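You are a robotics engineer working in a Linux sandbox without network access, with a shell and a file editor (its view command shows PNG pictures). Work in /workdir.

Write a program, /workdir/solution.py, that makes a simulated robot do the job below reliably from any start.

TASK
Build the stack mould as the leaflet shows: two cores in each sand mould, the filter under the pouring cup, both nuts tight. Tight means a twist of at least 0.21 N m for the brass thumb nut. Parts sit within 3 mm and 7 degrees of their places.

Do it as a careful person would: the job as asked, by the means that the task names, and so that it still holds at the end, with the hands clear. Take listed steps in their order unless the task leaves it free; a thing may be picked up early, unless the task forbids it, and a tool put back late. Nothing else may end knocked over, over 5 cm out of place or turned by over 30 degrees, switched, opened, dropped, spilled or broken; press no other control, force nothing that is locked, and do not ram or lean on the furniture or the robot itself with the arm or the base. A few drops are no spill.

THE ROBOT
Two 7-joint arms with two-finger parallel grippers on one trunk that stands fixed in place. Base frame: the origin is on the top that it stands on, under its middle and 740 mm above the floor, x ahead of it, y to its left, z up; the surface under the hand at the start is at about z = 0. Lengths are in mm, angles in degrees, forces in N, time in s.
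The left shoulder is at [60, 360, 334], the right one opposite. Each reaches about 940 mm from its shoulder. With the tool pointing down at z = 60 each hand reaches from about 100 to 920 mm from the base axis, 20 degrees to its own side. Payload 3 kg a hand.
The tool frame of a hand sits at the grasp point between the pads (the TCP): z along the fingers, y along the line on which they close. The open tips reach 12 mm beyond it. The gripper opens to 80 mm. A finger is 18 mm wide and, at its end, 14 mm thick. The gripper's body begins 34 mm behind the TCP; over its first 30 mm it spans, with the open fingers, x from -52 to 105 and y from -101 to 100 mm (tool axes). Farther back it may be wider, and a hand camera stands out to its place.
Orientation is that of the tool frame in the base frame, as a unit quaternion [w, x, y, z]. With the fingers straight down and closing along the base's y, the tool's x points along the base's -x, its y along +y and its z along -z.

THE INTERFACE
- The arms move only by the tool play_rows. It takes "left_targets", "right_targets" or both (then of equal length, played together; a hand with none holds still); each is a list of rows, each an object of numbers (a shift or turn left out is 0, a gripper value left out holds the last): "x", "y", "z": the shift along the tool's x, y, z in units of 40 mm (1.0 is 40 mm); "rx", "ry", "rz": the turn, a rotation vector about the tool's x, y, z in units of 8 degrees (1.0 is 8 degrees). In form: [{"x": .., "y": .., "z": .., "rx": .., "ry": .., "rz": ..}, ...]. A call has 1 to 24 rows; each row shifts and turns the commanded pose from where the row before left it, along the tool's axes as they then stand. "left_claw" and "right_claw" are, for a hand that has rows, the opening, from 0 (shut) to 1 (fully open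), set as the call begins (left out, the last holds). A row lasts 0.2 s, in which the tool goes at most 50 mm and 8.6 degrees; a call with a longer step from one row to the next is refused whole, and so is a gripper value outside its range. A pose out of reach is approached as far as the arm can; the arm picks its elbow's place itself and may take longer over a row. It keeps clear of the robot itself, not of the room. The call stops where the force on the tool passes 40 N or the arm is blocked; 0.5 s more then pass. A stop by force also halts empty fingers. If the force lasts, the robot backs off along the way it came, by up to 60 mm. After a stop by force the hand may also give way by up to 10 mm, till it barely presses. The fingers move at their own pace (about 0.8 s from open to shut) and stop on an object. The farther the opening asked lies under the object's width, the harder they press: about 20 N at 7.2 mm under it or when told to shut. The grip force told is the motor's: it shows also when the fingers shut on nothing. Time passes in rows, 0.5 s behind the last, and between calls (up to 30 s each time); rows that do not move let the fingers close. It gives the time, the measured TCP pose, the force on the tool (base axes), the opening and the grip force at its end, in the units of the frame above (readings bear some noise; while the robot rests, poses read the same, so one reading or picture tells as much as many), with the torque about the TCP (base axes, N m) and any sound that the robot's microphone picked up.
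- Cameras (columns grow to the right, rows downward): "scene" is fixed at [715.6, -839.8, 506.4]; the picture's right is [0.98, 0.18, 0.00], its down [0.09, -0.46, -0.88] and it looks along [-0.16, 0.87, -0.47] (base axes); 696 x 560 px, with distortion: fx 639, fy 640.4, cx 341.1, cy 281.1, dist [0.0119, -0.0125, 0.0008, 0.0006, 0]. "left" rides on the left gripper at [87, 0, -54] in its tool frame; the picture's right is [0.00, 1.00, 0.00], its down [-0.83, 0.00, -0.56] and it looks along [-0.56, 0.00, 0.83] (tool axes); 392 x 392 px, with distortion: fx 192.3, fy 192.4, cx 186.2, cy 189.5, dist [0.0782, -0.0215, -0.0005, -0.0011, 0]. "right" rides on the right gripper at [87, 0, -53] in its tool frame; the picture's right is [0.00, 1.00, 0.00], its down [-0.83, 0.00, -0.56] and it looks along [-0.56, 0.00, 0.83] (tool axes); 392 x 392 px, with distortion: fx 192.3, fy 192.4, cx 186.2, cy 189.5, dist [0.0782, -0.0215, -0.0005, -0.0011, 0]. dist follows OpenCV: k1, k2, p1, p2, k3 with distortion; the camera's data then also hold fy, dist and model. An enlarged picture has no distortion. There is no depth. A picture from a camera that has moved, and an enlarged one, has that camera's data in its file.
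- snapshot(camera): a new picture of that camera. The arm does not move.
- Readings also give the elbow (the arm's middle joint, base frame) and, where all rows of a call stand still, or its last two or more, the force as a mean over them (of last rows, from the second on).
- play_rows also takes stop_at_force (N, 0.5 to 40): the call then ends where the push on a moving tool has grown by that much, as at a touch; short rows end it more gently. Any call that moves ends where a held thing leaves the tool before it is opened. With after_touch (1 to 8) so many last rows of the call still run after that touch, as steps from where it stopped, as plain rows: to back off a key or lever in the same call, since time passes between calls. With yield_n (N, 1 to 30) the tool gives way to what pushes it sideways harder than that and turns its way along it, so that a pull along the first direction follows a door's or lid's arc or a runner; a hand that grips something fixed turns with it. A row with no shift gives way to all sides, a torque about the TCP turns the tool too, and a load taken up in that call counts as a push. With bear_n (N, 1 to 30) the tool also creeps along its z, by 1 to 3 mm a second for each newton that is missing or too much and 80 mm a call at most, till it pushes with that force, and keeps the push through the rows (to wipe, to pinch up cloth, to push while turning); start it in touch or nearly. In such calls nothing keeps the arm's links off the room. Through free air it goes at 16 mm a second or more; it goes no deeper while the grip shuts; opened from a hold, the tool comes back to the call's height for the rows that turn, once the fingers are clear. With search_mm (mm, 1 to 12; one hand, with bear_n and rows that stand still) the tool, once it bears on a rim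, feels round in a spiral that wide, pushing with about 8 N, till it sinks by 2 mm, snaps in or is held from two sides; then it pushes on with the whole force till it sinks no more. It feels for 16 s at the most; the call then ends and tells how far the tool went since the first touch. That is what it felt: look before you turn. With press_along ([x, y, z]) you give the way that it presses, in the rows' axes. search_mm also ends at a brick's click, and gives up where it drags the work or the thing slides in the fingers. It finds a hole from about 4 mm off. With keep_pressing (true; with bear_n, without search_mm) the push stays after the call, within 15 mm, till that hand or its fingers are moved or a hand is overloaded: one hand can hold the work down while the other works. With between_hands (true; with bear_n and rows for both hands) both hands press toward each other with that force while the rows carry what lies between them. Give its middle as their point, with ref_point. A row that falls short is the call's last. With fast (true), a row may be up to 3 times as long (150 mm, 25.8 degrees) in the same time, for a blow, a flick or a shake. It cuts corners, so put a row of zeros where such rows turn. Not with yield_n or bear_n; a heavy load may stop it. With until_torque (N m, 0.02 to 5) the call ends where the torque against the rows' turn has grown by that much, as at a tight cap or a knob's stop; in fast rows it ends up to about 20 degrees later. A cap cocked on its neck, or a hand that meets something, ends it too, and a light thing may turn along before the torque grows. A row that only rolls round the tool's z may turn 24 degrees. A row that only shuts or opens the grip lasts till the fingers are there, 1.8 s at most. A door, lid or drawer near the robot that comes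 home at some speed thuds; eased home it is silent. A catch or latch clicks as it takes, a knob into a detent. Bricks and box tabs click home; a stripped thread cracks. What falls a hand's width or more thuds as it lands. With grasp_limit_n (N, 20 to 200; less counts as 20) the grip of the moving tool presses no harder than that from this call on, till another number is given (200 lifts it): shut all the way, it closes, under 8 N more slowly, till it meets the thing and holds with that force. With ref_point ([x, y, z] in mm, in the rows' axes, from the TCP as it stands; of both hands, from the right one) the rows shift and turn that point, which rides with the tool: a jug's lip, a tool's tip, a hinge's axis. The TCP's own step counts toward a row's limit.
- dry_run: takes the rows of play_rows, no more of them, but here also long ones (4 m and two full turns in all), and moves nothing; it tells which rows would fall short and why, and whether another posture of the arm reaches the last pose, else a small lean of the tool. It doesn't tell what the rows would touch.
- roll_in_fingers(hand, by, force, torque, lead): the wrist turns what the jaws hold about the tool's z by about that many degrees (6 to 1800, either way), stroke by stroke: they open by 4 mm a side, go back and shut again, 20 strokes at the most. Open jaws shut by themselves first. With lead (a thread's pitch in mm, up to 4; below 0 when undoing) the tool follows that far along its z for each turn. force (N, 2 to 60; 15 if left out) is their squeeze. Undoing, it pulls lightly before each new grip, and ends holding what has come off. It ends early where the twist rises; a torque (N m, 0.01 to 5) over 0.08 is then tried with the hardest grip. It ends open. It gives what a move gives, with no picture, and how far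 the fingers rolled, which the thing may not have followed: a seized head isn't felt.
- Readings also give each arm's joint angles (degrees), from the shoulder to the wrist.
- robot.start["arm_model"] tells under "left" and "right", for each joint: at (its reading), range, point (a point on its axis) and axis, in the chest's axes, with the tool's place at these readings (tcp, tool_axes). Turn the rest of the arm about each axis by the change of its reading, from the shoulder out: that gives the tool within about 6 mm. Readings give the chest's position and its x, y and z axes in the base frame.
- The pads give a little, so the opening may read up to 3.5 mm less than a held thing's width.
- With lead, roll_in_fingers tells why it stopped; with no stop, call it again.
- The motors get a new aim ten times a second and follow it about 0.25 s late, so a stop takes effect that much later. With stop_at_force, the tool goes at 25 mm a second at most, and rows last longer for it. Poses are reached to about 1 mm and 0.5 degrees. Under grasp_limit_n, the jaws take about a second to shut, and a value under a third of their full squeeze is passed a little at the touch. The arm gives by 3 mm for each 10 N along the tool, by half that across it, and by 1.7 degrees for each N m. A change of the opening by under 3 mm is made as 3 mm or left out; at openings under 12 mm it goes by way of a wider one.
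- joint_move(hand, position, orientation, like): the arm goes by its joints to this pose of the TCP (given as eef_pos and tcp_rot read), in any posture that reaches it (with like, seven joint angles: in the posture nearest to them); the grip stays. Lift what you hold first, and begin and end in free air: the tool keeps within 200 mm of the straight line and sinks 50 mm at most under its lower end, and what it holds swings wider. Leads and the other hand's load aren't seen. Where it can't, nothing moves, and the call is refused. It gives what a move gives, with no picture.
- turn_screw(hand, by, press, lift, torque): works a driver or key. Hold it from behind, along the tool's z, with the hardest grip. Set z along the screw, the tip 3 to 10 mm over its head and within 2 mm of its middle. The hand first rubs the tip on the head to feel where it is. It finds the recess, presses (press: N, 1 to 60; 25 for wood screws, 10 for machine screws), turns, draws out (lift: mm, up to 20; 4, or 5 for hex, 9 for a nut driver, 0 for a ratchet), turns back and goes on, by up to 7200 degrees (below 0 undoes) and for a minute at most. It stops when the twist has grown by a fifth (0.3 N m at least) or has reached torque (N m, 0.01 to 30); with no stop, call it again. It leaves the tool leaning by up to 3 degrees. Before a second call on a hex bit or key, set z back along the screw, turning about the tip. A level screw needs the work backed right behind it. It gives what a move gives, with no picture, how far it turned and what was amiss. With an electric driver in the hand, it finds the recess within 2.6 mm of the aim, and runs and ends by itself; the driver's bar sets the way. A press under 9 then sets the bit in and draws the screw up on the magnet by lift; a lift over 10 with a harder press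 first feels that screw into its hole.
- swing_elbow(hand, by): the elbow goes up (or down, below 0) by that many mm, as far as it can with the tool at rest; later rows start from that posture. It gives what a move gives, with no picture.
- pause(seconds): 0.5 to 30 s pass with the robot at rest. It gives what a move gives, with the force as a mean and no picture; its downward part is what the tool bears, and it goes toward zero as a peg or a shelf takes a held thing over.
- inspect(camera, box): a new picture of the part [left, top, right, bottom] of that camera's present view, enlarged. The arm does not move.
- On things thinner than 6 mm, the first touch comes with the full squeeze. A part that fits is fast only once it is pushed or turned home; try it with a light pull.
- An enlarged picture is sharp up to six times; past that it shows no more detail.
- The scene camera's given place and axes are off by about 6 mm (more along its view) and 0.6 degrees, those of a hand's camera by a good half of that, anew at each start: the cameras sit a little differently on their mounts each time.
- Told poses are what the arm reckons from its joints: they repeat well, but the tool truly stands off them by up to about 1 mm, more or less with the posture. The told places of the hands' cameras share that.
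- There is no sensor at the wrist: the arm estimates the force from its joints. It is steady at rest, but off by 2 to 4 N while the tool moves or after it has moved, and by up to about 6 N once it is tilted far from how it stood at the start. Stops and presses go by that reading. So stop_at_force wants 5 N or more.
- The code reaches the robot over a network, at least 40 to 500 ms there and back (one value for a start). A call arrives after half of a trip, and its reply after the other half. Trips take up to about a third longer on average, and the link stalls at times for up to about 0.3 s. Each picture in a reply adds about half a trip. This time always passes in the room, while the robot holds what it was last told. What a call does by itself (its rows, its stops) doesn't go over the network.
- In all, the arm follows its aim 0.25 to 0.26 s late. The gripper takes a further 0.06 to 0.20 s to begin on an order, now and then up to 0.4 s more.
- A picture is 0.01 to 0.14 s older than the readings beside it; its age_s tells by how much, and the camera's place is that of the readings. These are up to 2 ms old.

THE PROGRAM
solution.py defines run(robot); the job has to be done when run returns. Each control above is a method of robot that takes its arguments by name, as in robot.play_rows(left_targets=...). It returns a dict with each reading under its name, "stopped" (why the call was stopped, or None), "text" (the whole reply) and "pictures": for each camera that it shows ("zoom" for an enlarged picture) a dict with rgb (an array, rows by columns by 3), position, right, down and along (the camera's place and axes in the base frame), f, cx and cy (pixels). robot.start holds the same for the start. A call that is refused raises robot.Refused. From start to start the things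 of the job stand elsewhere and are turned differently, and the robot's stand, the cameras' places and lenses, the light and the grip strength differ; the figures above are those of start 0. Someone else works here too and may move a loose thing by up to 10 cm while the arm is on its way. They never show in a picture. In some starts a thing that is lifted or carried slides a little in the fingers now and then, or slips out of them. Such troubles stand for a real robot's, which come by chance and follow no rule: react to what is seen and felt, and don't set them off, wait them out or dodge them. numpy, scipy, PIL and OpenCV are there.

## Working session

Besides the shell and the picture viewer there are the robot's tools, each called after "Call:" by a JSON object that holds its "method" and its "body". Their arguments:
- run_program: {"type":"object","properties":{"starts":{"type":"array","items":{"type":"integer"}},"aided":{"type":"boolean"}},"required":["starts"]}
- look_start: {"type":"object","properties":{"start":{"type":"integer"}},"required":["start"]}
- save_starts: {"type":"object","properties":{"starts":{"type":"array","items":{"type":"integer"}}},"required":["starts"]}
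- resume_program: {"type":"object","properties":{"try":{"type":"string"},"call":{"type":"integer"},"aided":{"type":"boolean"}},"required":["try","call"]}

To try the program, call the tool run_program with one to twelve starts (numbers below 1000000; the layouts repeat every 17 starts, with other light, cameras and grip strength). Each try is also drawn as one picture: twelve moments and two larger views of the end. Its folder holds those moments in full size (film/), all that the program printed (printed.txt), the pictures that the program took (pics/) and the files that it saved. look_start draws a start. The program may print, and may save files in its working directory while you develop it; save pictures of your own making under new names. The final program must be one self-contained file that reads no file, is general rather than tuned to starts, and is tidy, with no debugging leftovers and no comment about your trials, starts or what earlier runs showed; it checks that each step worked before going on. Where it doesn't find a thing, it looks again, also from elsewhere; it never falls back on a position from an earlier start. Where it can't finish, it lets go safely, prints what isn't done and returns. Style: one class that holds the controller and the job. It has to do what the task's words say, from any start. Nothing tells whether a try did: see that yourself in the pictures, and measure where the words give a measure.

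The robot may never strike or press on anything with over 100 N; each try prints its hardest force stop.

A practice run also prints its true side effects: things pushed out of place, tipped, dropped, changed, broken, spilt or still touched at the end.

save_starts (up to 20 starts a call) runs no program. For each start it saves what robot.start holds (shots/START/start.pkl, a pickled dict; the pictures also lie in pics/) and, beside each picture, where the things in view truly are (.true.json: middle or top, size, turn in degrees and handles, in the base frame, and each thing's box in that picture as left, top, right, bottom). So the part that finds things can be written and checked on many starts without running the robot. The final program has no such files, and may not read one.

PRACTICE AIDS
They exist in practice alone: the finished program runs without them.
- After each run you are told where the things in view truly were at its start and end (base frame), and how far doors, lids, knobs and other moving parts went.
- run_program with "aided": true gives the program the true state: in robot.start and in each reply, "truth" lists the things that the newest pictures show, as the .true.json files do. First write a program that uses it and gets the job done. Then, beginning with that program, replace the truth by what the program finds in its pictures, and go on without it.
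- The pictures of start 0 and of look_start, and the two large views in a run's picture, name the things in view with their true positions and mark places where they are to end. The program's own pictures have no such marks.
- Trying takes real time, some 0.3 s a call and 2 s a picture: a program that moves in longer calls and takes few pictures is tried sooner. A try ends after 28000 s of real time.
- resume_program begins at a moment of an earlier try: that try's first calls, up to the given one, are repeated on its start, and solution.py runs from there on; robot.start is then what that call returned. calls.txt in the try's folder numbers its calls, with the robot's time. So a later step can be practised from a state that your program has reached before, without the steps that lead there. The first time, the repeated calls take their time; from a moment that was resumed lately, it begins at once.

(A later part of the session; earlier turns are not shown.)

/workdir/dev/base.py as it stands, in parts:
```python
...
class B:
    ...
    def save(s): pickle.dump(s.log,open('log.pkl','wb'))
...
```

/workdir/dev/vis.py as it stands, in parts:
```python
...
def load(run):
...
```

```bash
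cd /workdir; ls runs/031_start59 | head -30; ls runs/031_start59/film | head -20; sed -n '570,582p' runs/031_start59/calls.txt | cut -c1-220; python - <<'E'
import pickle
V,L=pickle.load(open('runs/031_start59/views.pkl','rb'))
for v in V[-3:]:
    print(v['n'],[t for t in v['truth'] if 'nut' in t['name']])
E
```

```text
calls.txt
film
film.png
pics
printed.txt
solution.py
states.pkl
views.pkl
00_0s.png
01_43s.png
02_90s.png
03_138s.png
04_217s.png
05_302s.png
06_419s.png
07_574s.png
08_793s.png
09_976s.png
10_1195s.png
11_1385s.png
570 906.4 s play_rows
571 907.3 s play_rows
572 909.3 s play_rows
573 911.4 s play_rows
574 912.9 s play_rows
575 975.5 s roll_in_fingers
576 1035.4 s roll_in_fingers
577 1059.6 s roll_in_fingers
578 1060.6 s play_rows
579 1062.1 s play_rows
580 1062.4 s inspect
581 1065.0 s dry_run
582 1069.8 s play_rows
638 []
641 []
648 []
```

```bash
cd /workdir; grep -n "" runs/031_start52/printed.txt | grep -E "#[0-9]+ |swing|Trying|STEP|SURVEY" | sed 's/ F\[[^]]*\] M\[[^]]*\]//; s/  */ /g; s/\[ /[/g' | awk 'NR<=75' | cut -c1-170
```

```text
1: #1 t1 r n1 [498.8 -198.7 344. ] e[0. 0. -0.1] r0.0 w80.0 g0.0 q[11 -14 8 18] sag1 
2: #2 t2 r n1 [498.8 -198.7 344. ] e[0. 0. 0.] r0.0 w80.0 g0.0 q[11 -14 8 18] sag1 
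3: #3 t4 r n8 [293.5 -229.9 440.5] e[-0.2 0.1 -0.4] r0.2 w80.0 g0.0 q[15 -42 6 19] sag1 
4: #10 t9 r n10 [603.8 -169.9 440.3] e[0.1 0.1 -0.6] r0.2 w80.0 g0.1 q[12 16 6 18] sag1 
5: #17 t15 r n12 [399.6 -470.1 330. ] e[-0.4 -0.1 0. ] r0.2 w80.0 g0.0 q[-4 -35 -13 -11] sag3 
6: #18 t17 l n6 [484.3 329.7 440.7] e[0.2 0. 0.2] r0.3 w80.0 g0.1 q[-5 -12 8 2] sag1 
7: #25 t22 l n7 [694.7 289.6 440.2] e[0.6 -0.1 -0.3] r0.3 w80.0 g0.0 q[0 35 10 8] sag2 
8: #36 t41 l n24 [649.1 222.1 130.2] e[-0.2 1.1 -0.5] r0.2 w80.0 g0.0 q[-19 29 32 -147] sag11 
9: #38 t46 l n18 [594.2 67.7 92. ] e[-0.1 0.9 -0.8] r0.3 w80.0 g0.0 q[33 43 8 -36] sag3 
10: #40 t49 l n9 [640. 284.6 130.8] e[0.5 0.9 0.1] r0.3 w80.0 g0.0 q[-1 24 9 -43] sag2 
11: #42 t53 l n17 [638.6 159.5 130.4] e[0. -0.5 -0.3] r0.3 w80.0 g0.1 q[22 27 -4 72] sag1 
13: #44 t58 l n17 [400. 469.8 330.5] e[0. -0.2 0.5] r0.2 w80.0 g0.2 q[5 -36 -21 -6] sag8 
15: #50 t64 r n15 [243.4 -45.7 136.9] e[-0.5 -0. 0.5] r0.3 w80.0 g0.1 q[25 -9 37 64] sag2 
16: #52 t67 r n11 [308.1 -171.6 137.1] e[-0.3 0.1 0.7] r0.4 w80.0 g0.0 q[23 -15 17 -22] sag1 
17: #54 t70 r n11 [337.4 -50.5 136.6] e[0.1 0.1 0.2] r0.3 w80.0 g0.0 q[31 0 18 -78] sag0 
18: #56 t74 r n12 [198.4 -21.8 137.1] e[0.3 0.3 0.7] r0.2 w80.0 g0.0 q[49 -9 20 -147] sag1 
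20: #61 t105 r n16 [614.9 21.9 84.1] e[0. -1.2 -0.6] r0.1 w80.0 g0.1 q[31 39 4 -165] sag0 
21: #64 t114 r n36 [545. 6.3 84.3] e[0.1 -0.6 -0.4] r0.3 w80.0 g0.0 q[70 38 -35 48] sag19 
22: #66 t120 r n21 [594.6 30.7 85.3] e[0.7 -0.3 0.6] r0.4 w80.0 g0.0 q[53 42 -19 -53] sag6 
24: #71 t127 r n19 [243. -207.5 103.2] e[-0.7 0.4 -0.5] r0.4 w80.0 g0.1 q[70 -11 -27 -9] sag2 
25: #73 t130 r n10 [333.9 -265. 55.3] e[-1. -0.1 -0.3] r0.3 w80.0 g0.1 q[57 22 -31 -14] sag7 
26: #75 t133 r n9 [308. -354.3 55.3] e[0.1 -0.3 -0.3] r0.2 w80.0 g0.1 q[44 20 -40 -11] sag10 
28: #77 t139 r n10 [399.5 -469.7 330.1] e[-0.5 0.3 0.1] r0.4 w80.0 g0.0 q[28 -46 -41 8] sag42 
29: swing_elbow 42 t 141.0 [399.5, -469.6, 329.9] elbow [-60.9, -388.1, 635.9] q [2 -36 -18 152 -12 64 -8] None None None 
30: #82 t146 l n17 [806.5 189.3 95.7] e[0.3 -0.6 0.2] r0.3 w80.0 g0.0 q[17 61 -9 28] sag3 
31: #85 t153 l n26 [827.5 235.1 95.5] e[0.4 0.2 0. ] r0.1 w80.0 g0.0 q[-5 58 21 -159] sag9 
32: #87 t157 l n6 [827.7 88. 96.1] e[0.6 1.1 0.6] r0.1 w80.0 g0.0 q[11 71 21 -152] sag6 
34: #89 t165 l n24 [398.7 470.8 327.7] e[-1.3 0.8 -2.3] r0.4 w80.0 g0.0 q[-18 -34 0 -18] sag1 
35: #93 t168 r n9 [397.4 -351.7 89.2] e[0.3 0.2 -0.4] r0.2 w80.0 g0.1 q[15 0 -14 -11] sag0 
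36: #95 t171 r n10 [489. -219.4 52.3] e[0.2 -0.1 0.4] r0.2 w80.0 g0.0 q[21 37 -4 0] sag1 
37: #97 t174 r n9 [392.8 -259.2 89.5] e[0.2 -0.1 -0.1] r0.2 w80.0 g0.1 q[24 1 -7 33] sag1 
39: #102 t179 r n4 [358.9 -334.9 119.2] e[0.2 -0. 0.1] r0.1 w80.0 g0.0 q[15 -13 -13 28] sag1 
40: #104 t182 r n9 [278.6 -443.8 47.3] e[0.7 0.1 0.3] r0.4 w80.0 g0.2 q[1 17 -31 -2] sag5 
41: #106 t184 r n4 [351.7 -412.8 46.9] e[-0.2 0.4 -0.1] r0.4 w80.0 g0.1 q[5 20 -27 3] sag6 
43: #108 t190 r n11 [400. -469.6 329.8] e[0. 0.4 -0.2] r0.2 w80.0 g0.1 q[10 -38 -26 -3] sag13 
44: #112 t194 l n15 [753.9 207.5 100.6] e[-0.8 0.1 -0.7] r0.5 w80.0 g0.0 q[4 48 11 2] sag3 
45: #114 t199 l n16 [827. 172.3 100.6] e[-0.5 0.2 -0.7] r0.2 w80.0 g0.1 q[0 64 26 -109] sag13 
46: #116 t202 l n7 [772.7 251.7 101.2] e[-0.4 -1.1 -0.1] r0.2 w80.0 g0.2 q[-8 49 22 -71] sag10 
48: #118 t211 l n15 [399.2 468.9 329.1] e[-0.8 -1.1 -0.9] r0.3 w80.0 g0.1 q[-31 -35 12 -25] sag3 
49: #122 t215 r n11 [322.8 -223.1 94.1] e[-0.7 -0.6 -0.6] r0.3 w80.0 g0.0 q[33 -7 -6 36] sag1 
50: #124 t217 r n7 [415.6 -353.8 57. ] e[-0. 0. 0.] r0.2 w80.0 g0.0 q[19 27 -21 -2] sag5 
51: #126 t220 r n10 [414.7 -189.8 56.4] e[-0. 0.6 -0.6] r0.1 w80.0 g0.0 q[34 30 -9 -3] sag2 
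53: #131 t228 r n10 [592.5 -126.4 48.5] e[0.1 0. 0.1] r0.2 w80.0 g0.1 q[29 59 -8 -4] sag2 
54: #133 t231 r n7 [497.1 -250.9 86.8] e[-0.6 -0.1 0.7] r0.4 w80.0 g0.1 q[28 14 -13 -12] sag1 
55: #135 t233 r n6 [501.8 -157.7 86.3] e[0.3 0.3 0.2] r0.3 w80.0 g0.0 q[38 18 -13 29] sag1 
57: #140 t238 r n5 [423.5 -243.4 100.7] e[0.1 -0.5 -0.2] r0.2 w80.0 g0.1 q[35 3 -17 26] sag1 
58: #142 t241 r n7 [576.7 -227.5 63.4] e[0.2 -0.1 0.2] r0.4 w80.0 g0.1 q[19 46 -13 10] sag4 
59: #144 t244 r n9 [496.1 -183.4 100.9] e[0.1 -0. 0. ] r0.3 w80.0 g0.1 q[46 14 -22 59] sag2 
61: #146 t249 r n12 [400. -470.8 329.9] e[0. -0.8 -0.1] r0.3 w80.0 g0.0 q[26 -44 -39 6] sag37 
62: swing_elbow 36 t 250.8 [400.4, -470.4, 329.8] elbow [-60.1, -390.0, 635.9] q [2 -36 -18 151 -12 64 -8] None None None 
63: #151 t256 l n16 [831.8 268.4 93.9] e[-0.2 1.3 -0.7] r0.2 w80.0 g0.1 q[-3 67 18 37] sag5 
64: #154 t264 l n25 [807.1 278.2 94.6] e[0.7 0.1 0. ] r0.2 w80.0 g0.0 q[-19 60 38 -106] sag29 
65: swing_elbow 30 t 265.1 [806.6, 278.1, 95.0] elbow [359.1, 350.0, 465.1] q [-1 52 11 76 -16 50 -118] None None None 
66: #158 t272 l n26 [822.9 232.4 93.9] e[0.1 0.5 -0.7] r0.3 w80.0 g0.1 q[17 62 -14 66] sag5 
68: #163 t278 l n3 [779. 273.4 94.5] e[-1. 0.1 0. ] r0.2 w80.0 g0.1 q[19 50 -18 62] sag6 
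69: #166 t286 l n30 [843.3 285.2 94. ] e[-0.2 0.2 -0.5] r0.1 w80.0 g0.2 q[-1 61 12 -118] sag3 
70: #168 t289 l n11 [800.3 282. 94.6] e[0.2 0.3 0.1] r0.4 w80.0 g0.0 q[7 54 0 -43] sag1 
72: #170 t298 l n15 [400.5 469.4 330.6] e[0.5 -0.6 0.6] r0.4 w80.0 g0.1 q[-5 -35 -12 -12] sag2 
73: #174 t302 r n13 [291.2 -150.9 88.9] e[-0.2 -0.4 -0. ] r0.2 w80.0 g0.1 q[32 -3 12 33] sag1 
74: #176 t306 r n10 [381.7 -295.7 50.8] e[0.5 -0.3 -0.4] r0.3 w80.0 g0.1 q[13 23 -6 2] sag1 
75: #178 t309 r n10 [380.7 -148.3 51.2] e[-0.5 -1. -0. ] r0.1 w80.0 g0.1 q[21 27 4 13] sag1 
77: #183 t317 r n9 [524.8 -239.2 59. ] e[-0.3 -0.2 -0.2] r0.4 w80.0 g0.0 q[14 39 -4 8] sag2 
78: #185 t321 r n17 [435.1 -97.8 96.9] e[0.1 0.1 0. ] r0.1 w80.0 g0.1 q[31 13 4 36] sag1 
79: #187 t325 r n11 [435.2 -245.6 96.9] e[0.2 0.3 0. ] r0.1 w80.0 g0.1 q[21 5 -4 19] sag-0 
81: #189 t330 r n11 [400. -469.8 331. ] e[0. 0.2 1. ] r0.3 w80.0 g0.1 q[4 -36 -21 -6] sag8 
82: #193 t335 l n15 [499. 781.7 128.7] e[-0. 0. 1.1] r0.3 w80.0 g0.1 q[-20 30 -24 -45] sag6 
83: #195 t338 l n11 [498.1 718. 56.5] e[0.1 0.3 1.2] r0.2 w80.0 g0.1 q[-12 54 -27 -30] sag13 
84: #197 t342 l n10 [524.8 776.7 55.7] e[-0. 0. 0.4] r0.3 w80.0 g0.0 q[-9 52 -27 -51] sag14 
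105: SURVEY missing ['core'] t 341.7
106:STEP 1 mould 0 call 198 t 342 real 539
108: #201 t361 l n25 [411.6 82.1 273. ] e[0.3 -0.7 -1. ] r0.2 w67.9 g0.0 q[36 -11 -1 -27] sag0 
110: #203 t363 l n4 [411.8 82.3 222.4] e[0.2 0.2 -0.6] r0.0 w67.9 g0.1 q[36 -6 -1 -30] sag0 
112: #205 t365 l n6 [305.8 -4.6 113.8] e[-0.1 -0. -0.9] r0.2 w67.9 g0.1 q[46 7 9 -17] sag1 
114: #207 t368 l n10 [305.3 -7.3 68.1] e[0.6 -1. -0.1] r0.3 w67.9 g0.2 q[45 16 11 -20] sag1 
116: #209 t370 l n3 [304.8 -6. 57.3] e[0.1 0.3 0.4] r0.3 w67.9 g0.0 q[44 17 12 -22] sag1 
```

```bash
cd /workdir; cat > dev/q.sh <<'E'
#!/bin/sh
# q.sh RUN : lines where a move fell short / sag large, with 3 lines of context
f=$(ls -d /workdir/runs/$1* | head -1)/printed.txt
python - $f ${2:-4} ${3:-1} <<'P'
import sys,re
L=open(sys.argv[1]).read().splitlines(); n=0; last=-9
for i,l in enumerate(L):
    m=re.search(r' r([0-9.]+) F',l)
    if m and float(m.group(1))>4 and i>last+2:
        for k in L[max(i-int(sys.argv[2]),0):i+3]:
            print(re.sub(r' +',' ',re.sub(r' M\[[^]]*\]','',k)).replace('[ ','[')[:230])
        print('--'); n+=1; last=i
        if n>=int(sys.argv[3]): break
P
E
for s in 52 56 65; do echo == $s; sh dev/q.sh 031_start$s 7 2; done; python - <<'E'
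import pickle
S=pickle.load(open('/workdir/shots/0/start.pkl','rb'))
import pprint
m=S['arm_model']['right']
pprint.pprint(m,width=200)
print([ (j['range'],j['at'],j['point'],j['axis']) for j in S['arm_model']['left']['joints']] if 'joints' in m else '')
E
```

```text
== 52
 swing_elbow 28 t 2102.8 [826.9, 290.3, 91.8] elbow [374.0, 289.9, 391.1] q [-160 -67 151 52 28 72 -9] None None None 
 #1260 t2106 l n10 [773.3 313.8 92.1] e[0. 0. -0.3] r0.2 F[3. 0. -3.] w80.0 g0.0 q[-143 -60 134 -59] sag42 
 swing_elbow 41 t 2107.6 [773.3, 314.0, 92.0] elbow [346.0, 297.1, 477.8] q [-163 -50 163 81 12 55 -46] None None None 
 #1263 t2110 l n7 [803.7 290.1 126.5] e[-0.3 0.4 -0.2] r0.3 F[4. -1. -4.] w80.0 g0.1 q[-153 -55 149 -88] sag16 
 study v466 False collar [819.7 370.7 20. ] yaw -27.0 lean 64.7 s0.44 -> collar [828.2 370.7 12.2] yaw -40.5 lean 84.6 s0.19 
 #1268 t2118 l n6 [816.9 263.4 92.1] e[0.2 -0.1 -0.1] r0.2 F[2. -0. -3.] w80.0 g0.0 q[-147 -70 132 -55] sag34 
 swing_elbow 36 t 2119.6 [817.1, 263.0, 92.5] elbow [363.8, 267.9, 410.1] q [-156 -63 152 59 24 67 -49] None None None 
 #1271 t2122 l n18 [829.5 237.6 80.4] e[-23. 36.3 26.1] r51.7 F[3. -1. -2.] w80.0 g0.1 q[-156 -82 141 -70] sag19 
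 swing_elbow 73 t 2124.1 [829.4, 238.0, 80.0] elbow [375.0, 276.0, 311.9] q [-156 -82 141 27 19 83 -70] None None None 
Trying again: row 1 steps farther than a row can; nothing moved
--
== 56
 #63 t70 r n10 [560. -129.8 439.3] e[0.1 -0.2 -1.3] r0.3 F[1. -1. 1.] w79.9 g0.1 q[4 11 20 24] sag1 
 #74 t85 r n15 [209.8 -129.3 125.8] e[-0.8 1. -0. ] r0.3 F[0. -0. 1.] w79.9 g0.0 q[12 -29 58 41] sag29 
 swing_elbow 29 t 86.4 [209.9, -129.1, 126.0] elbow [-67.9, -316.9, 632.2] q [12 -29 58 174 56 37 41] None None None 
 #77 t90 r n12 [313.3 -161.6 126. ] e[0. 0.6 0.2] r0.1 F[0. 0. -1.] w79.9 g0.1 q[0 -14 44 -29] sag5 
 #79 t93 r n12 [341.7 -41.6 126.5] e[0.1 0. 0.7] r0.2 F[-0. -0. -0.] w79.9 g0.0 q[2 5 45 -73] sag1 
 #81 t97 r n13 [228.7 -90. 131.2] e[-0. 0.1 -0.2] r0.2 F[1. 0. -0.] w79.9 g0.0 q[26 -16 39 -6] sag6 
 calib right [-0.11 -1.51 -5.14] [-0.2 0.17 -0.21] [0.7 0.72 0.74 0.77]
 #84 t102 r n29 [219.9 -72.3 178.3] e[-180.1 397.7 -151.7] r165.1 F[1. 0. -0.] w79.9 g0.0 q[-11 -51 72 26] sag103 
 swing_elbow 90 t 103.5 [219.9, -72.7, 178.2] elbow [-101.0, -253.9, 597.9] q [-8 -36 80 151 -160 -18 72] None None None 
 #90 t110 l n24 [634.5 235.3 127.3] e[-0.7 0.5 -0.7] r0.4 F[-2. 2. 1.] w79.9 g0.1 q[37 24 -24 -177] sag5 
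--
== 65
 #50 t55 r n15 [249.5 -43.5 132.6] e[0. 0.1 -1. ] r0.3 F[0. -2. 1.] w80.0 g0.1 q[18 -7 43 65] sag2 
 #52 t58 r n12 [316.1 -169.2 133.2] e[0.9 -0.3 -0.4] r0.1 F[-3. 1. -0.] w80.0 g0.0 q[18 -13 22 -23] sag2 
 #54 t61 r n12 [344. -46.6 132.9] e[0.4 -0.1 -0.7] r0.4 F[-2. -2. -0.] w80.0 g0.0 q[24 2 24 -76] sag1 
 #56 t64 r n11 [202.3 -18.9 133.5] e[-0.7 -0.7 -0.1] r0.2 F[1. -1. -1.] w80.0 g0.1 q[42 -8 28 -149] sag1 
 calib right [-0.92 -3.43 3.35] [0.1 0.48 -0.15] [0.79 0.72 0.77 0.72]
 #61 t90 r n12 [131.7 -177.6 89.8] e[-0. 0.2 0.6] r0.3 F[-2. -2. 1.] w80.0 g0.1 q[32 -74 111 -84] sag264 
 swing_elbow 264 t 91.1 [131.5, -176.9, 89.7] elbow [-183.0, -372.9, 550.9] q [22 -44 101 174 28 46 -62] None None None 
 #64 t93 r n15 [162.8 -160.3 82.9] e[-71.6 -39. 28.1] r55.1 F[-4. -4. -0.] w80.0 g0.1 q[-3 -46 105 -58] sag107 
 swing_elbow 67 t 94.0 [162.7, -160.4, 82.7] elbow [-90.9, -252.1, 603.0] q [-10 -28 103 164 6 50 -40] None None None 
Trying again: row 1 steps farther than a row can; nothing moved
--
{'at': [6.45, 6.47, 5.26, 116.93, -0.76, 56.49, 12.03],
 'axis': [[0.0, 0.0, 1.0], [-0.1124, 0.9937, 0.0], [0.112, 0.0127, 0.9936], [-0.2024, 0.9793, 0.0103], [0.8167, 0.1746, -0.55], [-0.2095, 0.9778, -0.0008], [0.0025, -0.0002, -1.0]],
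 'point': [[60.0, -360.0, 0.0], [60.0, -360.0, 0.0], [95.4, -356.0, 314.0], [175.7, -339.3, 304.8], [533.9, -263.8, 162.4], [533.9, -263.8, 162.4], [620.2, -245.4, 55.6]],
 'range': [[-164.0, 164.0], [-99.0, 99.0], [-164.0, 164.0], [6.0, 174.0], [-164.0, 164.0], [-33.0, 179.0], [-209.0, 119.0]],
 'slides': [False, False, False, False, False, False, False],
 'tcp': [620.4, -245.4, -44.4],
 'tool_axes': [[-1.0, -0.001, -0.0025], [-0.001, 1.0, -0.0002], [0.0025, -0.0002, -1.0]]}
```

```bash
cd /workdir; python - <<'E'
import re,glob
for d in sorted(glob.glob('runs/031_*')):
    L=open(d+'/printed.txt').read().splitlines()
    rows=[]
    for l in L:
        m=re.search(r'#(\d+) t\d+ (\w) n(\d+) (\[[^]]*\]).* q\[([^]]*)\] sag(-?\d+)',l)
        if m: rows.append((int(m.group(1)),m.group(2),m.group(4),list(map(int,m.group(5).split())),int(m.group(6))))
        m=re.search(r'swing_elbow (\d+) t \S+ (\[[^]]*\]).* q \[([^]]*)\]',l)
        if m: q=list(map(int,m.group(3).split())); rows.append((-1,'r' if ', -' in l.split('elbow [')[1][:16] else 'l',m.group(2),q[:3]+q[6:],-int(m.group(1))))
    sw=sum(r[0]==-1 for r in rows)
    print(d[-2:],'swings',sw,'max|q3|',max(abs(r[3][2]) for r in rows),'max sag',max(r[4] for r in rows))
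    if d[-2:] in('52','60'):
        for h in 'lr':
            R=[r for r in rows if r[1]==h]
            i=next((i for i,r in enumerate(R) if abs(r[3][2])>100),None)
            if i:
                for r in R[max(i-12,0):i+3]: print('   ',re.sub(' +',' ',str(r)))
E
```

```text
51 swings 6 max|q3| 52 max sag 40
52 swings 47 max|q3| 164 max sag 231
    (1049, 'l', '[468.5 387.3 440. ]', [-19, -15, 14, -6], 1)
    (1056, 'l', '[678.5 348.2 439.8]', [-11, 29, 18, 5], 3)
    (1063, 'l', '[400.1 470.7 330.1]', [-25, -34, 7, -22], 1)
    (1101, 'l', '[492.7 778.8 125.9]', [-39, 27, -4, -35], 0)
    (1103, 'l', '[492.7 862.3 54. ]', [-36, 73, -13, -35], 4)
    (1105, 'l', '[522.8 788.5 53.9]', [-30, 64, -11, -28], 2)
    (1110, 'l', '[804. 187.4 91.4]', [11, 60, 2, 32], 1)
    (1113, 'l', '[825.7 233.9 91.2]', [-9, 60, 29, -155], 16)
    (1115, 'l', '[825.8 86. 92.1]', [8, 72, 28, -150], 12)
    (1119, 'l', '[400.5 470.3 331.6]', [-32, -35, 13, -26], 3)
    (1123, 'l', '[400. 470.3 330.4]', [-32, -35, 13, -25], 3)
    (1127, 'l', '[399.9 469.5 329.6]', [-32, -35, 14, -25], 3)
    (1134, 'l', '[230.5 -89.9 109. ]', [-50, -25, 124, -5], 22)
    (1136, 'l', '[230.3 -90.4 58.2]', [-60, -31, 135, -14], 27)
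    (1138, 'l', '[229.1 -90.4 53. ]', [-61, -32, 136, -14], 27)
    (494, 'r', '[ 402.5 -424.2 48.1]', [-10, 23, -12, 10], 2)
    (496, 'r', '[ 362.6 -333.8 83.9]', [9, -3, -4, 24], 0)
    (498, 'r', '[ 399.9 -470.4 330.2]', [0, -35, -17, -9], 6)
    (521, 'r', '[ 424.9 -239.7 94.3]', [16, 5, 2, 27], 1)
    (523, 'r', '[ 577.8 -224.9 56.2]', [6, 46, 3, 17], 1)
    (525, 'r', '[ 497.5 -181. 94.4]', [27, 14, -4, 65], 0)
    (530, 'r', '[ 276.6 -443.7 46.2]', [-12, 15, -19, 1], 2)
    (532, 'r', '[ 303.2 -284.8 84.7]', [133, 48, -90, 24], 115)
    (-1, 'r', '[303.3, -285.2, 84.6]', [135, 30, -97, 27], -115)
    (535, 'r', '[ 392.7 -327.2 47.1]', [53, 39, -52, -13], 44)
    (-1, 'r', '[392.4, -326.9, 46.7]', [20, 25, -20, 1], -44)
    (538, 'r', '[ 399.3 -470. 330.7]', [11, -39, -27, -3], 15)
    (550, 'r', '[ 450.3 -221.1 105.7]', [125, -20, -114, -113], 18)
    (552, 'r', '[ 450.9 -223.3 60.9]', [136, -28, -127, -111], 26)
    (554, 'r', '[ 451.5 -223.5 54.4]', [137, -29, -129, -110], 27)
53 swings 3 max|q3| 57 max sag 64
56 swings 5 max|q3| 140 max sag 206
59 swings 4 max|q3| 62 max sag 84
60 swings 31 max|q3| 164 max sag 205
    (2, 'r', '[ 482.6 -196.4 309.3]', [0, -16, 20, 16], 2)
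    (3, 'r', '[ 293. -230.3 441.2]', [5, -43, 13, 14], 5)
    (10, 'r', '[ 604. -170.9 438.7]', [4, 17, 16, 20], 1)
    (17, 'r', '[ 399.1 -470. 329.8]', [-14, -34, -4, -16], 0)
    (51, 'r', '[311.3 11.8 127.9]', [9, 8, 45, 82], 2)
    (53, 'r', '[486.6 -41.2 90.8]', [1, 51, 38, 30], 27)
    (-1, 'r', '[486.7, -41.2, 90.9]', [19, 44, 16, 19], -28)
    (56, 'r', '[419.7 -59.6 128.3]', [12, 10, 27, -41], 2)
    (58, 'r', '[357.9 1.9 128.7]', [1, 11, 47, -146], 5)
    (63, 'r', '[ 388.5 -229.2 81.9]', [-12, 4, 27, -127], 1)
    (65, 'r', '[ 341.2 -358.2 81.7]', [114, 12, -92, -167], 12)
    (67, 'r', '[ 339.7 -249.3 81.5]', [126, 37, -83, -75], 74)
    (-1, 'r', '[339.7, -249.2, 81.7]', [133, 8, -103, -43], -73)
    (73, 'r', '[ 323.1 -201.2 131.9]', [157, 28, -113, -63], 32)
    (-1, 'r', '[323.4, -201.4, 131.8]', [161, 25, -118, -60], -32)
61 swings 1 max|q3| 39 max sag 37
62 swings 6 max|q3| 64 max sag 96
64 swings 15 max|q3| 163 max sag 68
65 swings 2 max|q3| 111 max sag 264
66 swings 2 max|q3| 57 max sag 52
67 swings 5 max|q3| 58 max sag 43
```

```bash
cd /workdir; python - <<'E'
import pickle
S=pickle.load(open('/workdir/shots/0/start.pkl','rb'))
m=S['arm_model']['left']
print(m['range'],m['at'],m['axis'],m['point'],m['tool_axes'])
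E
grep -n -i -E "blocked|passed|Trying" runs/031_start53/printed.txt | head -5 | cut -c1-330; n=$(grep -n -i "blocked" runs/031_start53/printed.txt | head -1 | cut -d: -f1); sed -n "$((n-14)),$((n+1))p" runs/031_start53/printed.txt | sed 's/ M\[[^]]*\]//; s/  */ /g; s/\[ /[/g' | cut -c1-260; grep -E "^ +base" runs/031_start53/printed.txt | head -1
```

```text
[[-164.0, 164.0], [-99.0, 99.0], [-164.0, 164.0], [6.0, 174.0], [-164.0, 164.0], [-33.0, 179.0], [-209.0, 119.0]] [7.54, 3.84, 4.64, 114.12, -0.44, 62.05, 12.33] [[0.0, 0.0, -1.0], [0.1313, 0.9913, 0.0], [-0.0663, 0.0088, -0.9978], [0.2109, 0.9775, -0.0054], [-0.863, 0.1888, 0.4687], [0.2144, 0.9767, 0.0014], [-0.0003, -0.0014, 1.0]] [[60.0, 360.0, 0.0], [60.0, 360.0, 0.0], [81.0, 357.2, 315.3], [161.4, 339.8, 309.8], [530.7, 259.6, 202.7], [530.7, 259.6, 202.7], [616.7, 240.8, 95.7]] [[-1.0, 0.001, -0.0003], [0.001, 1.0, 0.0014], [0.0003, 0.0014, -1.0]]
34:   !play: stopped in row 9 (right hand): the arm was blocked; the commanded pose is now the measured one
35:Trying again: stopped in row 9 (right hand): the arm was blocked; the commanded pose is now the measured one
53:   !play: stopped in row 20 (right hand): the arm was blocked (forearm on something outside); the commanded pose is now the measured one
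54:Trying again: stopped in row 20 (right hand): the arm was blocked (forearm on something outside); the commanded pose is now the measured one
422:   !play: stopped in row 17 (right hand): the arm was blocked (forearm on something outside); the commanded pose is now the measured one
 #62 t106 r n6 [633.9 -292.5 92.9] e[-0.2 -0.3 0.5] r0.3 F[1. 0. -1.] w80.1 g0.2 q[11 26 -4 -123] sag1 
 #64 t109 r n11 [570.8 -228.8 54.7] e[-0.1 -0.2 0.4] r0.4 F[1. -1. 2.] w80.1 g0.0 q[79 48 -57 -52] sag64 
 swing_elbow 64 t 111.0 [571.1, -229.0, 54.6] elbow [247.9, -242.0, 574.0] q [39 29 -17 130 -85 34 -33] None None None 
 study v34 True filter [691.8 -245.1 19.6] yaw -4.0 lean 75.7 s0.58 -> core [698.5 -243.8 9.6] yaw 90.3 lean 90.3 s0.64 | true [698.0, -243.0, 8.0] 89.0 90
 #70 t117 r n8 [525.1 -205.6 56.8] e[-0.3 -0. 0.2] r0.2 F[0. -0. 0.] w80.1 g0.0 q[42 24 -15 -29] sag3 
 #72 t120 r n10 [690.7 -166.9 94.4] e[-0.4 -0.2 -0.3] r0.3 F[0. 2. -0.] w80.1 g0.0 q[5 37 13 -108] sag3 
 #74 t122 r n6 [586.5 -271.3 95.3] e[0.1 0.1 0.6] r0.1 F[0. -0. -0.] w80.1 g0.1 q[-4 21 13 -113] sag2 
 study v37 True core [647. -221.3 22. ] yaw -0.0 lean 0.0 s0.52 -> core [647.7 -219.9 22.3] yaw -0.0 lean 0.0 s0.69 | true [647.0, -220.0, 22.0] 90.0 0
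 #79 t126 r n5 [652. -152.3 94.2] e[0.4 -0. -0.5] r0.1 F[-0. 0. 0.] w80.1 g0.0 q[6 33 15 -106] sag4 
 #81 t128 r n6 [521.1 -198. 94.6] e[0.1 -0.1 -0.1] r0.3 F[1. -0. -1.] w80.1 g0.1 q[10 16 9 -68] sag0 
 #83 t131 r n7 [546.7 -127.8 129. ] e[-0.2 0.8 -0.1] r0.3 F[-2. 0. -1.] w80.1 g0.0 q[8 18 18 -100] sag2 
 study v40 True core [609.9 -204.1 22. ] yaw 0.0 lean 0.0 s0.50 -> core [610.9 -203.2 23.2] yaw -2.2 lean 2.2 s0.73 | true [610.0, -203.0, 22.0] 147.0 0
 #88 t135 r n7 [725.8 -18.6 82.6] e[0.4 -0. 0.6] r0.1 F[-0. 1. 0.] w80.1 g0.0 q[17 54 15 -111] sag5 
 #90 t138 r n11 [644.6 -56.6 82.3] e[-0.5 -0.2 0.3] r0.4 F[-0. -1. 0.] w80.1 g0.1 q[26 40 2 -38] sag0 
 !play: stopped in row 9 (right hand): the arm was blocked; the commanded pose is now the measured one
Trying again: stopped in row 9 (right hand): the arm was blocked; the commanded pose is now the measured one
     base [453.2  99.4  97. ] yaw 113.4 lean 0.0 s0.72
```

```bash
cd /workdir; sed 's/ M\[[^]]*\]//; s/  */ /g; s/\[ /[/g' runs/031_start56/printed.txt | grep -v "^ [a-z]* \[" | head -60 | cut -c1-250 | tail -48
```

```text
 #41 t53 l n15 [440.7 370.5 440.8] e[0.2 -0. 0.2] r0.3 F[0. 1. 2.] w79.9 g0.1 q[25 -21 -22 6] sag4 
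 #48 t57 l n7 [651.5 330.2 439.4] e[1. -0.3 -1.2] r0.2 F[-2. 1. 1.] w79.9 g0.1 q[21 22 -24 -2] sag2 
 #55 t62 l n10 [399.2 469.8 330.8] e[-0.8 -0.2 0.8] r0.3 F[-0. -1. 1.] w79.9 g0.0 q[14 -39 -29 -1] sag17 
 #56 t65 r n11 [249.9 -189.1 439.9] e[0. 0.5 -0.7] r0.3 F[0. 0. 1.] w79.9 g0.0 q[9 -48 16 20] sag10 
 #63 t70 r n10 [560. -129.8 439.3] e[0.1 -0.2 -1.3] r0.3 F[1. -1. 1.] w79.9 g0.1 q[4 11 20 24] sag1 
 #74 t85 r n15 [209.8 -129.3 125.8] e[-0.8 1. -0. ] r0.3 F[0. -0. 1.] w79.9 g0.0 q[12 -29 58 41] sag29 
 swing_elbow 29 t 86.4 [209.9, -129.1, 126.0] elbow [-67.9, -316.9, 632.2] q [12 -29 58 174 56 37 41] None None None 
 #77 t90 r n12 [313.3 -161.6 126. ] e[0. 0.6 0.2] r0.1 F[0. 0. -1.] w79.9 g0.1 q[0 -14 44 -29] sag5 
 #79 t93 r n12 [341.7 -41.6 126.5] e[0.1 0. 0.7] r0.2 F[-0. -0. -0.] w79.9 g0.0 q[2 5 45 -73] sag1 
 #81 t97 r n13 [228.7 -90. 131.2] e[-0. 0.1 -0.2] r0.2 F[1. 0. -0.] w79.9 g0.0 q[26 -16 39 -6] sag6 
 calib right [-0.11 -1.51 -5.14] [-0.2 0.17 -0.21] [0.7 0.72 0.74 0.77]
 #84 t102 r n29 [219.9 -72.3 178.3] e[-180.1 397.7 -151.7] r165.1 F[1. 0. -0.] w79.9 g0.0 q[-11 -51 72 26] sag103 
 swing_elbow 90 t 103.5 [219.9, -72.7, 178.2] elbow [-101.0, -253.9, 597.9] q [-8 -36 80 151 -160 -18 72] None None None 
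 #90 t110 l n24 [634.5 235.3 127.3] e[-0.7 0.5 -0.7] r0.4 F[-2. 2. 1.] w79.9 g0.1 q[37 24 -24 -177] sag5 
 !play: stopped in row 12 (left hand): the arm was blocked (forearm on something outside); the commanded pose is now the measured one
Trying again: stopped in row 12 (left hand): the arm was blocked (forearm on something outside); the commanded pose is now the measured one
 #93 t115 l n1 [669.6 138.2 97.8] e[1.1 1.9 0.6] r0.5 F[-4. 1. 1.] w79.9 g0.0 q[70 53 -48 -78] sag48 
 #94 t116 l n3 [670.7 140.9 157.1] e[1.1 2.7 -0.7] r0.5 F[-2. 2. -0.] w79.9 g0.1 q[71 47 -51 -79] sag42 
 #95 t120 l n15 [484.3 270.3 441.1] e[-0.5 0.1 0.5] r0.3 F[-1. 1. 1.] w79.9 g0.0 q[114 28 -118 -10] sag30 
 swing_elbow 30 t 121.3 [484.5, 270.5, 440.7] elbow [76.9, 307.1, 655.9] q [145 14 -140 112 10 98 3] None None None 
 #103 t126 l n7 [694.5 230.7 440. ] e[-0.3 0.5 -0.6] r0.2 F[-2. 1. 1.] w79.9 g0.1 q[164 -54 -105 29] sag32 
 swing_elbow 31 t 126.9 [694.3, 230.5, 440.5] elbow [341.1, 359.0, 500.1] q [164 -54 -105 40 -46 125 29] None None None 
 #111 t132 l n12 [399.4 469.6 329.6] e[-0.6 -0.4 -0.4] r0.3 F[0. -1. 2.] w79.9 g0.1 q[61 -79 -57 32] sag206 
 swing_elbow 206 t 134.7 [399.9, 469.7, 329.8] elbow [-56.0, 366.1, 639.1] q [-5 -35 -12 152 -7 63 -12] None None None 
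Trying again: row 1 steps farther than a row can; nothing moved
Trying again: row 1 steps farther than a row can; nothing moved
Trying again: row 1 steps farther than a row can; nothing moved
Trying again: row 1 steps farther than a row can; nothing moved
Trying again: row 1 steps farther than a row can; nothing moved
Trying again: row 1 steps farther than a row can; nothing moved
Trying again: row 1 steps farther than a row can; nothing moved
Trying again: row 1 steps farther than a row can; nothing moved
Trying again: row 1 steps farther than a row can; nothing moved
Trying again: row 1 steps farther than a row can; nothing moved
Trying again: row 1 steps farther than a row can; nothing moved
Not done: mould, core, core, mould, core, core, mould, core, core, mould, core, core, cover, filter, plate, collar, collar, nut, nut, cup
.
.
.
.
.
.
.
.
.
.
.
.
```

```bash
cd /workdir; f=runs/031_start53/printed.txt; (sed -n 35,38p $f; echo ...; sed -n 50,57p $f; echo ...; sed -n 414,428p $f) | sed 's/ M\[[^]]*\]//; s/  */ /g; s/\[ /[/g' | cut -c1-280; grep -c -i "blocked" runs/031_*/printed.txt
```

```text
Trying again: stopped in row 9 (right hand): the arm was blocked; the commanded pose is now the measured one
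 #93 t142 r n1 [617. 30.1 49.5] e[-0.1 0.1 0.1] r0.2 F[-0. -1. 1.] w80.1 g0.0 q[48 58 -5 -46] sag2 
 #94 t144 r n3 [615.5 31.5 110.8] e[-1.5 1.4 1.3] r0.4 F[0. -1. 0.] w80.1 g0.0 q[48 51 -5 -48] sag2 
 #95 t149 r n22 [248.8 -190.7 440. ] e[-1.3 -0.8 -0.9] r0.1 F[-1. 1. -0.] w80.1 g0.0 q[37 -46 -3 36] sag0 
...
 #141 t223 r n13 [666.5 -209.1 56.6] e[-0.1 0.1 -0. ] r0.4 F[-0. -0. -0.] w80.1 g0.0 q[43 50 -23 -49] sag9 
 study v72 True core [592.5 -306.4 22. ] yaw 0.0 lean 0.0 s0.54 -> core [592.8 -304.5 22.2] yaw -0.0 lean 0.0 s0.64 | true [593.0, -305.0, 22.0] 163.0 0
 #146 t228 r n10 [663. -86.7 83. ] e[-0.2 0.3 0.1] r0.2 F[-0. 1. 1.] w80.1 g0.1 q[26 39 0 -80] sag1 
 !play: stopped in row 20 (right hand): the arm was blocked (forearm on something outside); the commanded pose is now the measured one
Trying again: stopped in row 20 (right hand): the arm was blocked (forearm on something outside); the commanded pose is now the measured one
 #149 t234 r n1 [610.9 36.7 81.7] e[0. 0. 0.] r0.1 F[0. -0. 2.] w80.1 g0.1 q[53 55 -11 -49] sag2 
 #150 t235 r n3 [610. 37. 142.1] e[-0.9 0.3 0.4] r0.1 F[-0. 0. 1.] w80.1 g0.0 q[54 49 -11 -51] sag2 
 #151 t240 r n22 [294.5 -289.9 441.1] e[0.2 0.3 0.2] r0.1 F[-1. 0. -1.] w80.1 g0.0 q[34 -47 -15 25] sag8 
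...
 #501 t793 r n19 [695.9 -113.4 87.6] e[0.1 0.4 1.3] r0.5 F[-0. 1. 2.] w28.3 g0.1 q[34 38 -13 32] sag3 
 confirm v187 True core [701.6 -113.5 9.2] yaw 84.5 lean 88.1 s0.61 moved [-0.1 0.3 -0.2] sup [0.76] | true [701.0, -114.0, 8.0] -88.0 90
 #503 t796 r n10 [695.8 -113.8 41.6] e[-0.1 -0.3 0.4] r0.4 F[0. 1. 1.] w28.3 g0.2 q[33 44 -12 33] sag3 
 confirm v188 True core [701.4 -113.6 9.3] yaw 84.3 lean 88.1 s0.61 moved [-0.2 -0.1 0.2] sup [0.72 0.63] | true [701.0, -114.0, 8.0] -88.0 90
 #505 t797 r n2 [695.8 -113.4 31.8] e[0. 0.1 0.2] r0.4 F[0. 1. 1.] w28.3 g0.1 q[32 45 -12 33] sag3 
 #506 t799 r n5 [696. -113.6 17.1] e[0.2 -0.1 0.1] r0.4 F[0. 0. 1.] w28.3 g0.2 q[32 47 -12 33] sag4 
 #507 t800 r n1 [696. -113.8 16.9] e[0. -0.2 -0.2] r0.2 F[0. 0. 1.] w15.4 g13.5 q[32 47 -12 33] sag4 
 #508 t801 r n3 [695.7 -113.9 32.7] e[-0.3 -0.1 -0.2] r0.0 F[-0. 0. 1.] w15.0 g16.6 q[32 45 -12 33] sag3 
 !play: stopped in row 17 (right hand): the arm was blocked (forearm on something outside); the commanded pose is now the measured one
Trying again: stopped in row 17 (right hand): the arm was blocked (forearm on something outside); the commanded pose is now the measured one
 !play: stopped in row 5 (right hand): the arm was blocked (forearm on something outside); the commanded pose is now the measured one
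Trying again: stopped in row 5 (right hand): the arm was blocked (forearm on something outside); the commanded pose is now the measured one
 !play: stopped in row 5 (right hand): the arm was blocked (forearm on something outside); the commanded pose is now the measured one
Trying again: stopped in row 5 (right hand): the arm was blocked (forearm on something outside); the commanded pose is now the measured one
 !play: stopped in row 5 (right hand): the arm was blocked (forearm on something outside); the commanded pose is now the measured one
runs/031_start51/printed.txt:0
runs/031_start52/printed.txt:0
runs/031_start53/printed.txt:30
runs/031_start56/printed.txt:4
runs/031_start59/printed.txt:0
runs/031_start60/printed.txt:0
runs/031_start61/printed.txt:2
runs/031_start62/printed.txt:0
runs/031_start64/printed.txt:2
runs/031_start65/printed.txt:0
runs/031_start66/printed.txt:0
runs/031_start67/printed.txt:0
```

View /workdir/runs/031_start53/film/11_1143s.png

```text
The path /workdir/runs/031_start53/film/11_1143s.png does not exist. Please provide a valid path.
```

```bash
cd /workdir; ls runs/031_start53/film
```

```text
00_0s.png
01_35s.png
02_65s.png
03_109s.png
04_138s.png
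05_210s.png
06_288s.png
07_367s.png
08_459s.png
09_540s.png
10_677s.png
11_828s.png
```

```bash
cd /workdir; python - <<'E'
from PIL import Image
a=[Image.open(f'runs/031_start53/film/{n}.png') for n in ('04_138s','11_828s')]
print(a[0].size)
w,h=a[0].size
m=Image.new('RGB',(2*w,h)); m.paste(a[0],(0,0)); m.paste(a[1],(w,0)); m.save('/tmp/m.png')
E
```

```text
(640, 400)
```

View /tmp/m.png

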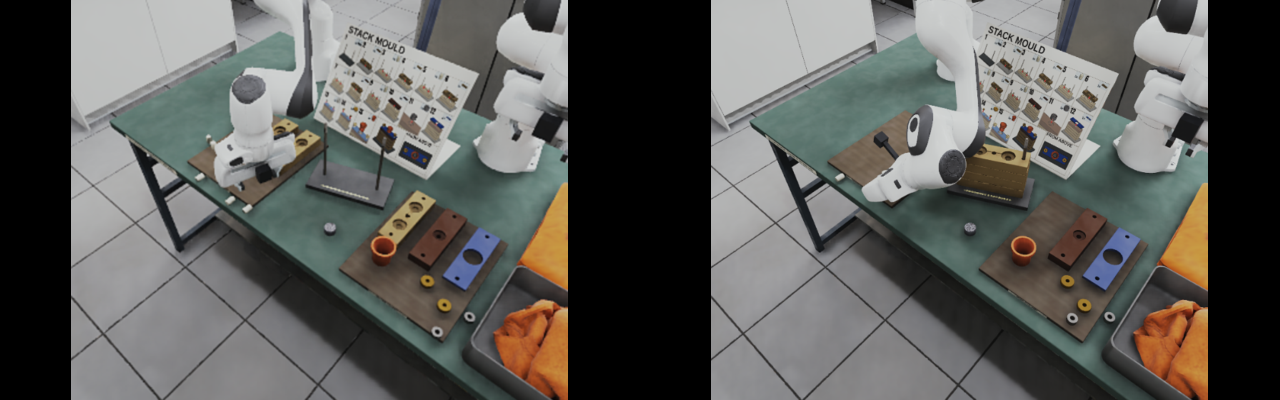

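```bash
cd /workdir; ls runs/031_start59/film runs/031_start67/film | tr '\n' ' '; python - <<'E'
from PIL import Image
import glob
fs=sorted(glob.glob('runs/031_start59/film/*'))[8:12]+sorted(glob.glob('runs/031_start67/film/*'))[9:11]
a=[Image.open(f).crop((70,0,570,400)) for f in fs]
w,h=a[0].size
m=Image.new('RGB',(3*w,2*h))
for k,x in enumerate(a): m.paste(x,(k%3*w,k//3*h))
m.save('/tmp/m.png')
E
```

```text
runs/031_start59/film: 00_0s.png 01_43s.png 02_90s.png 03_138s.png 04_217s.png 05_302s.png 06_419s.png 07_574s.png 08_793s.png 09_976s.png 10_1195s.png 11_1385s.png  runs/031_start67/film: 00_0s.png 01_43s.png 02_105s.png 03_158s.png 04_225s.png 05_312s.png 06_488s.png 07_674s.png 08_879s.png 09_1044s.png 10_1288s.png 11_1467s.png 
```

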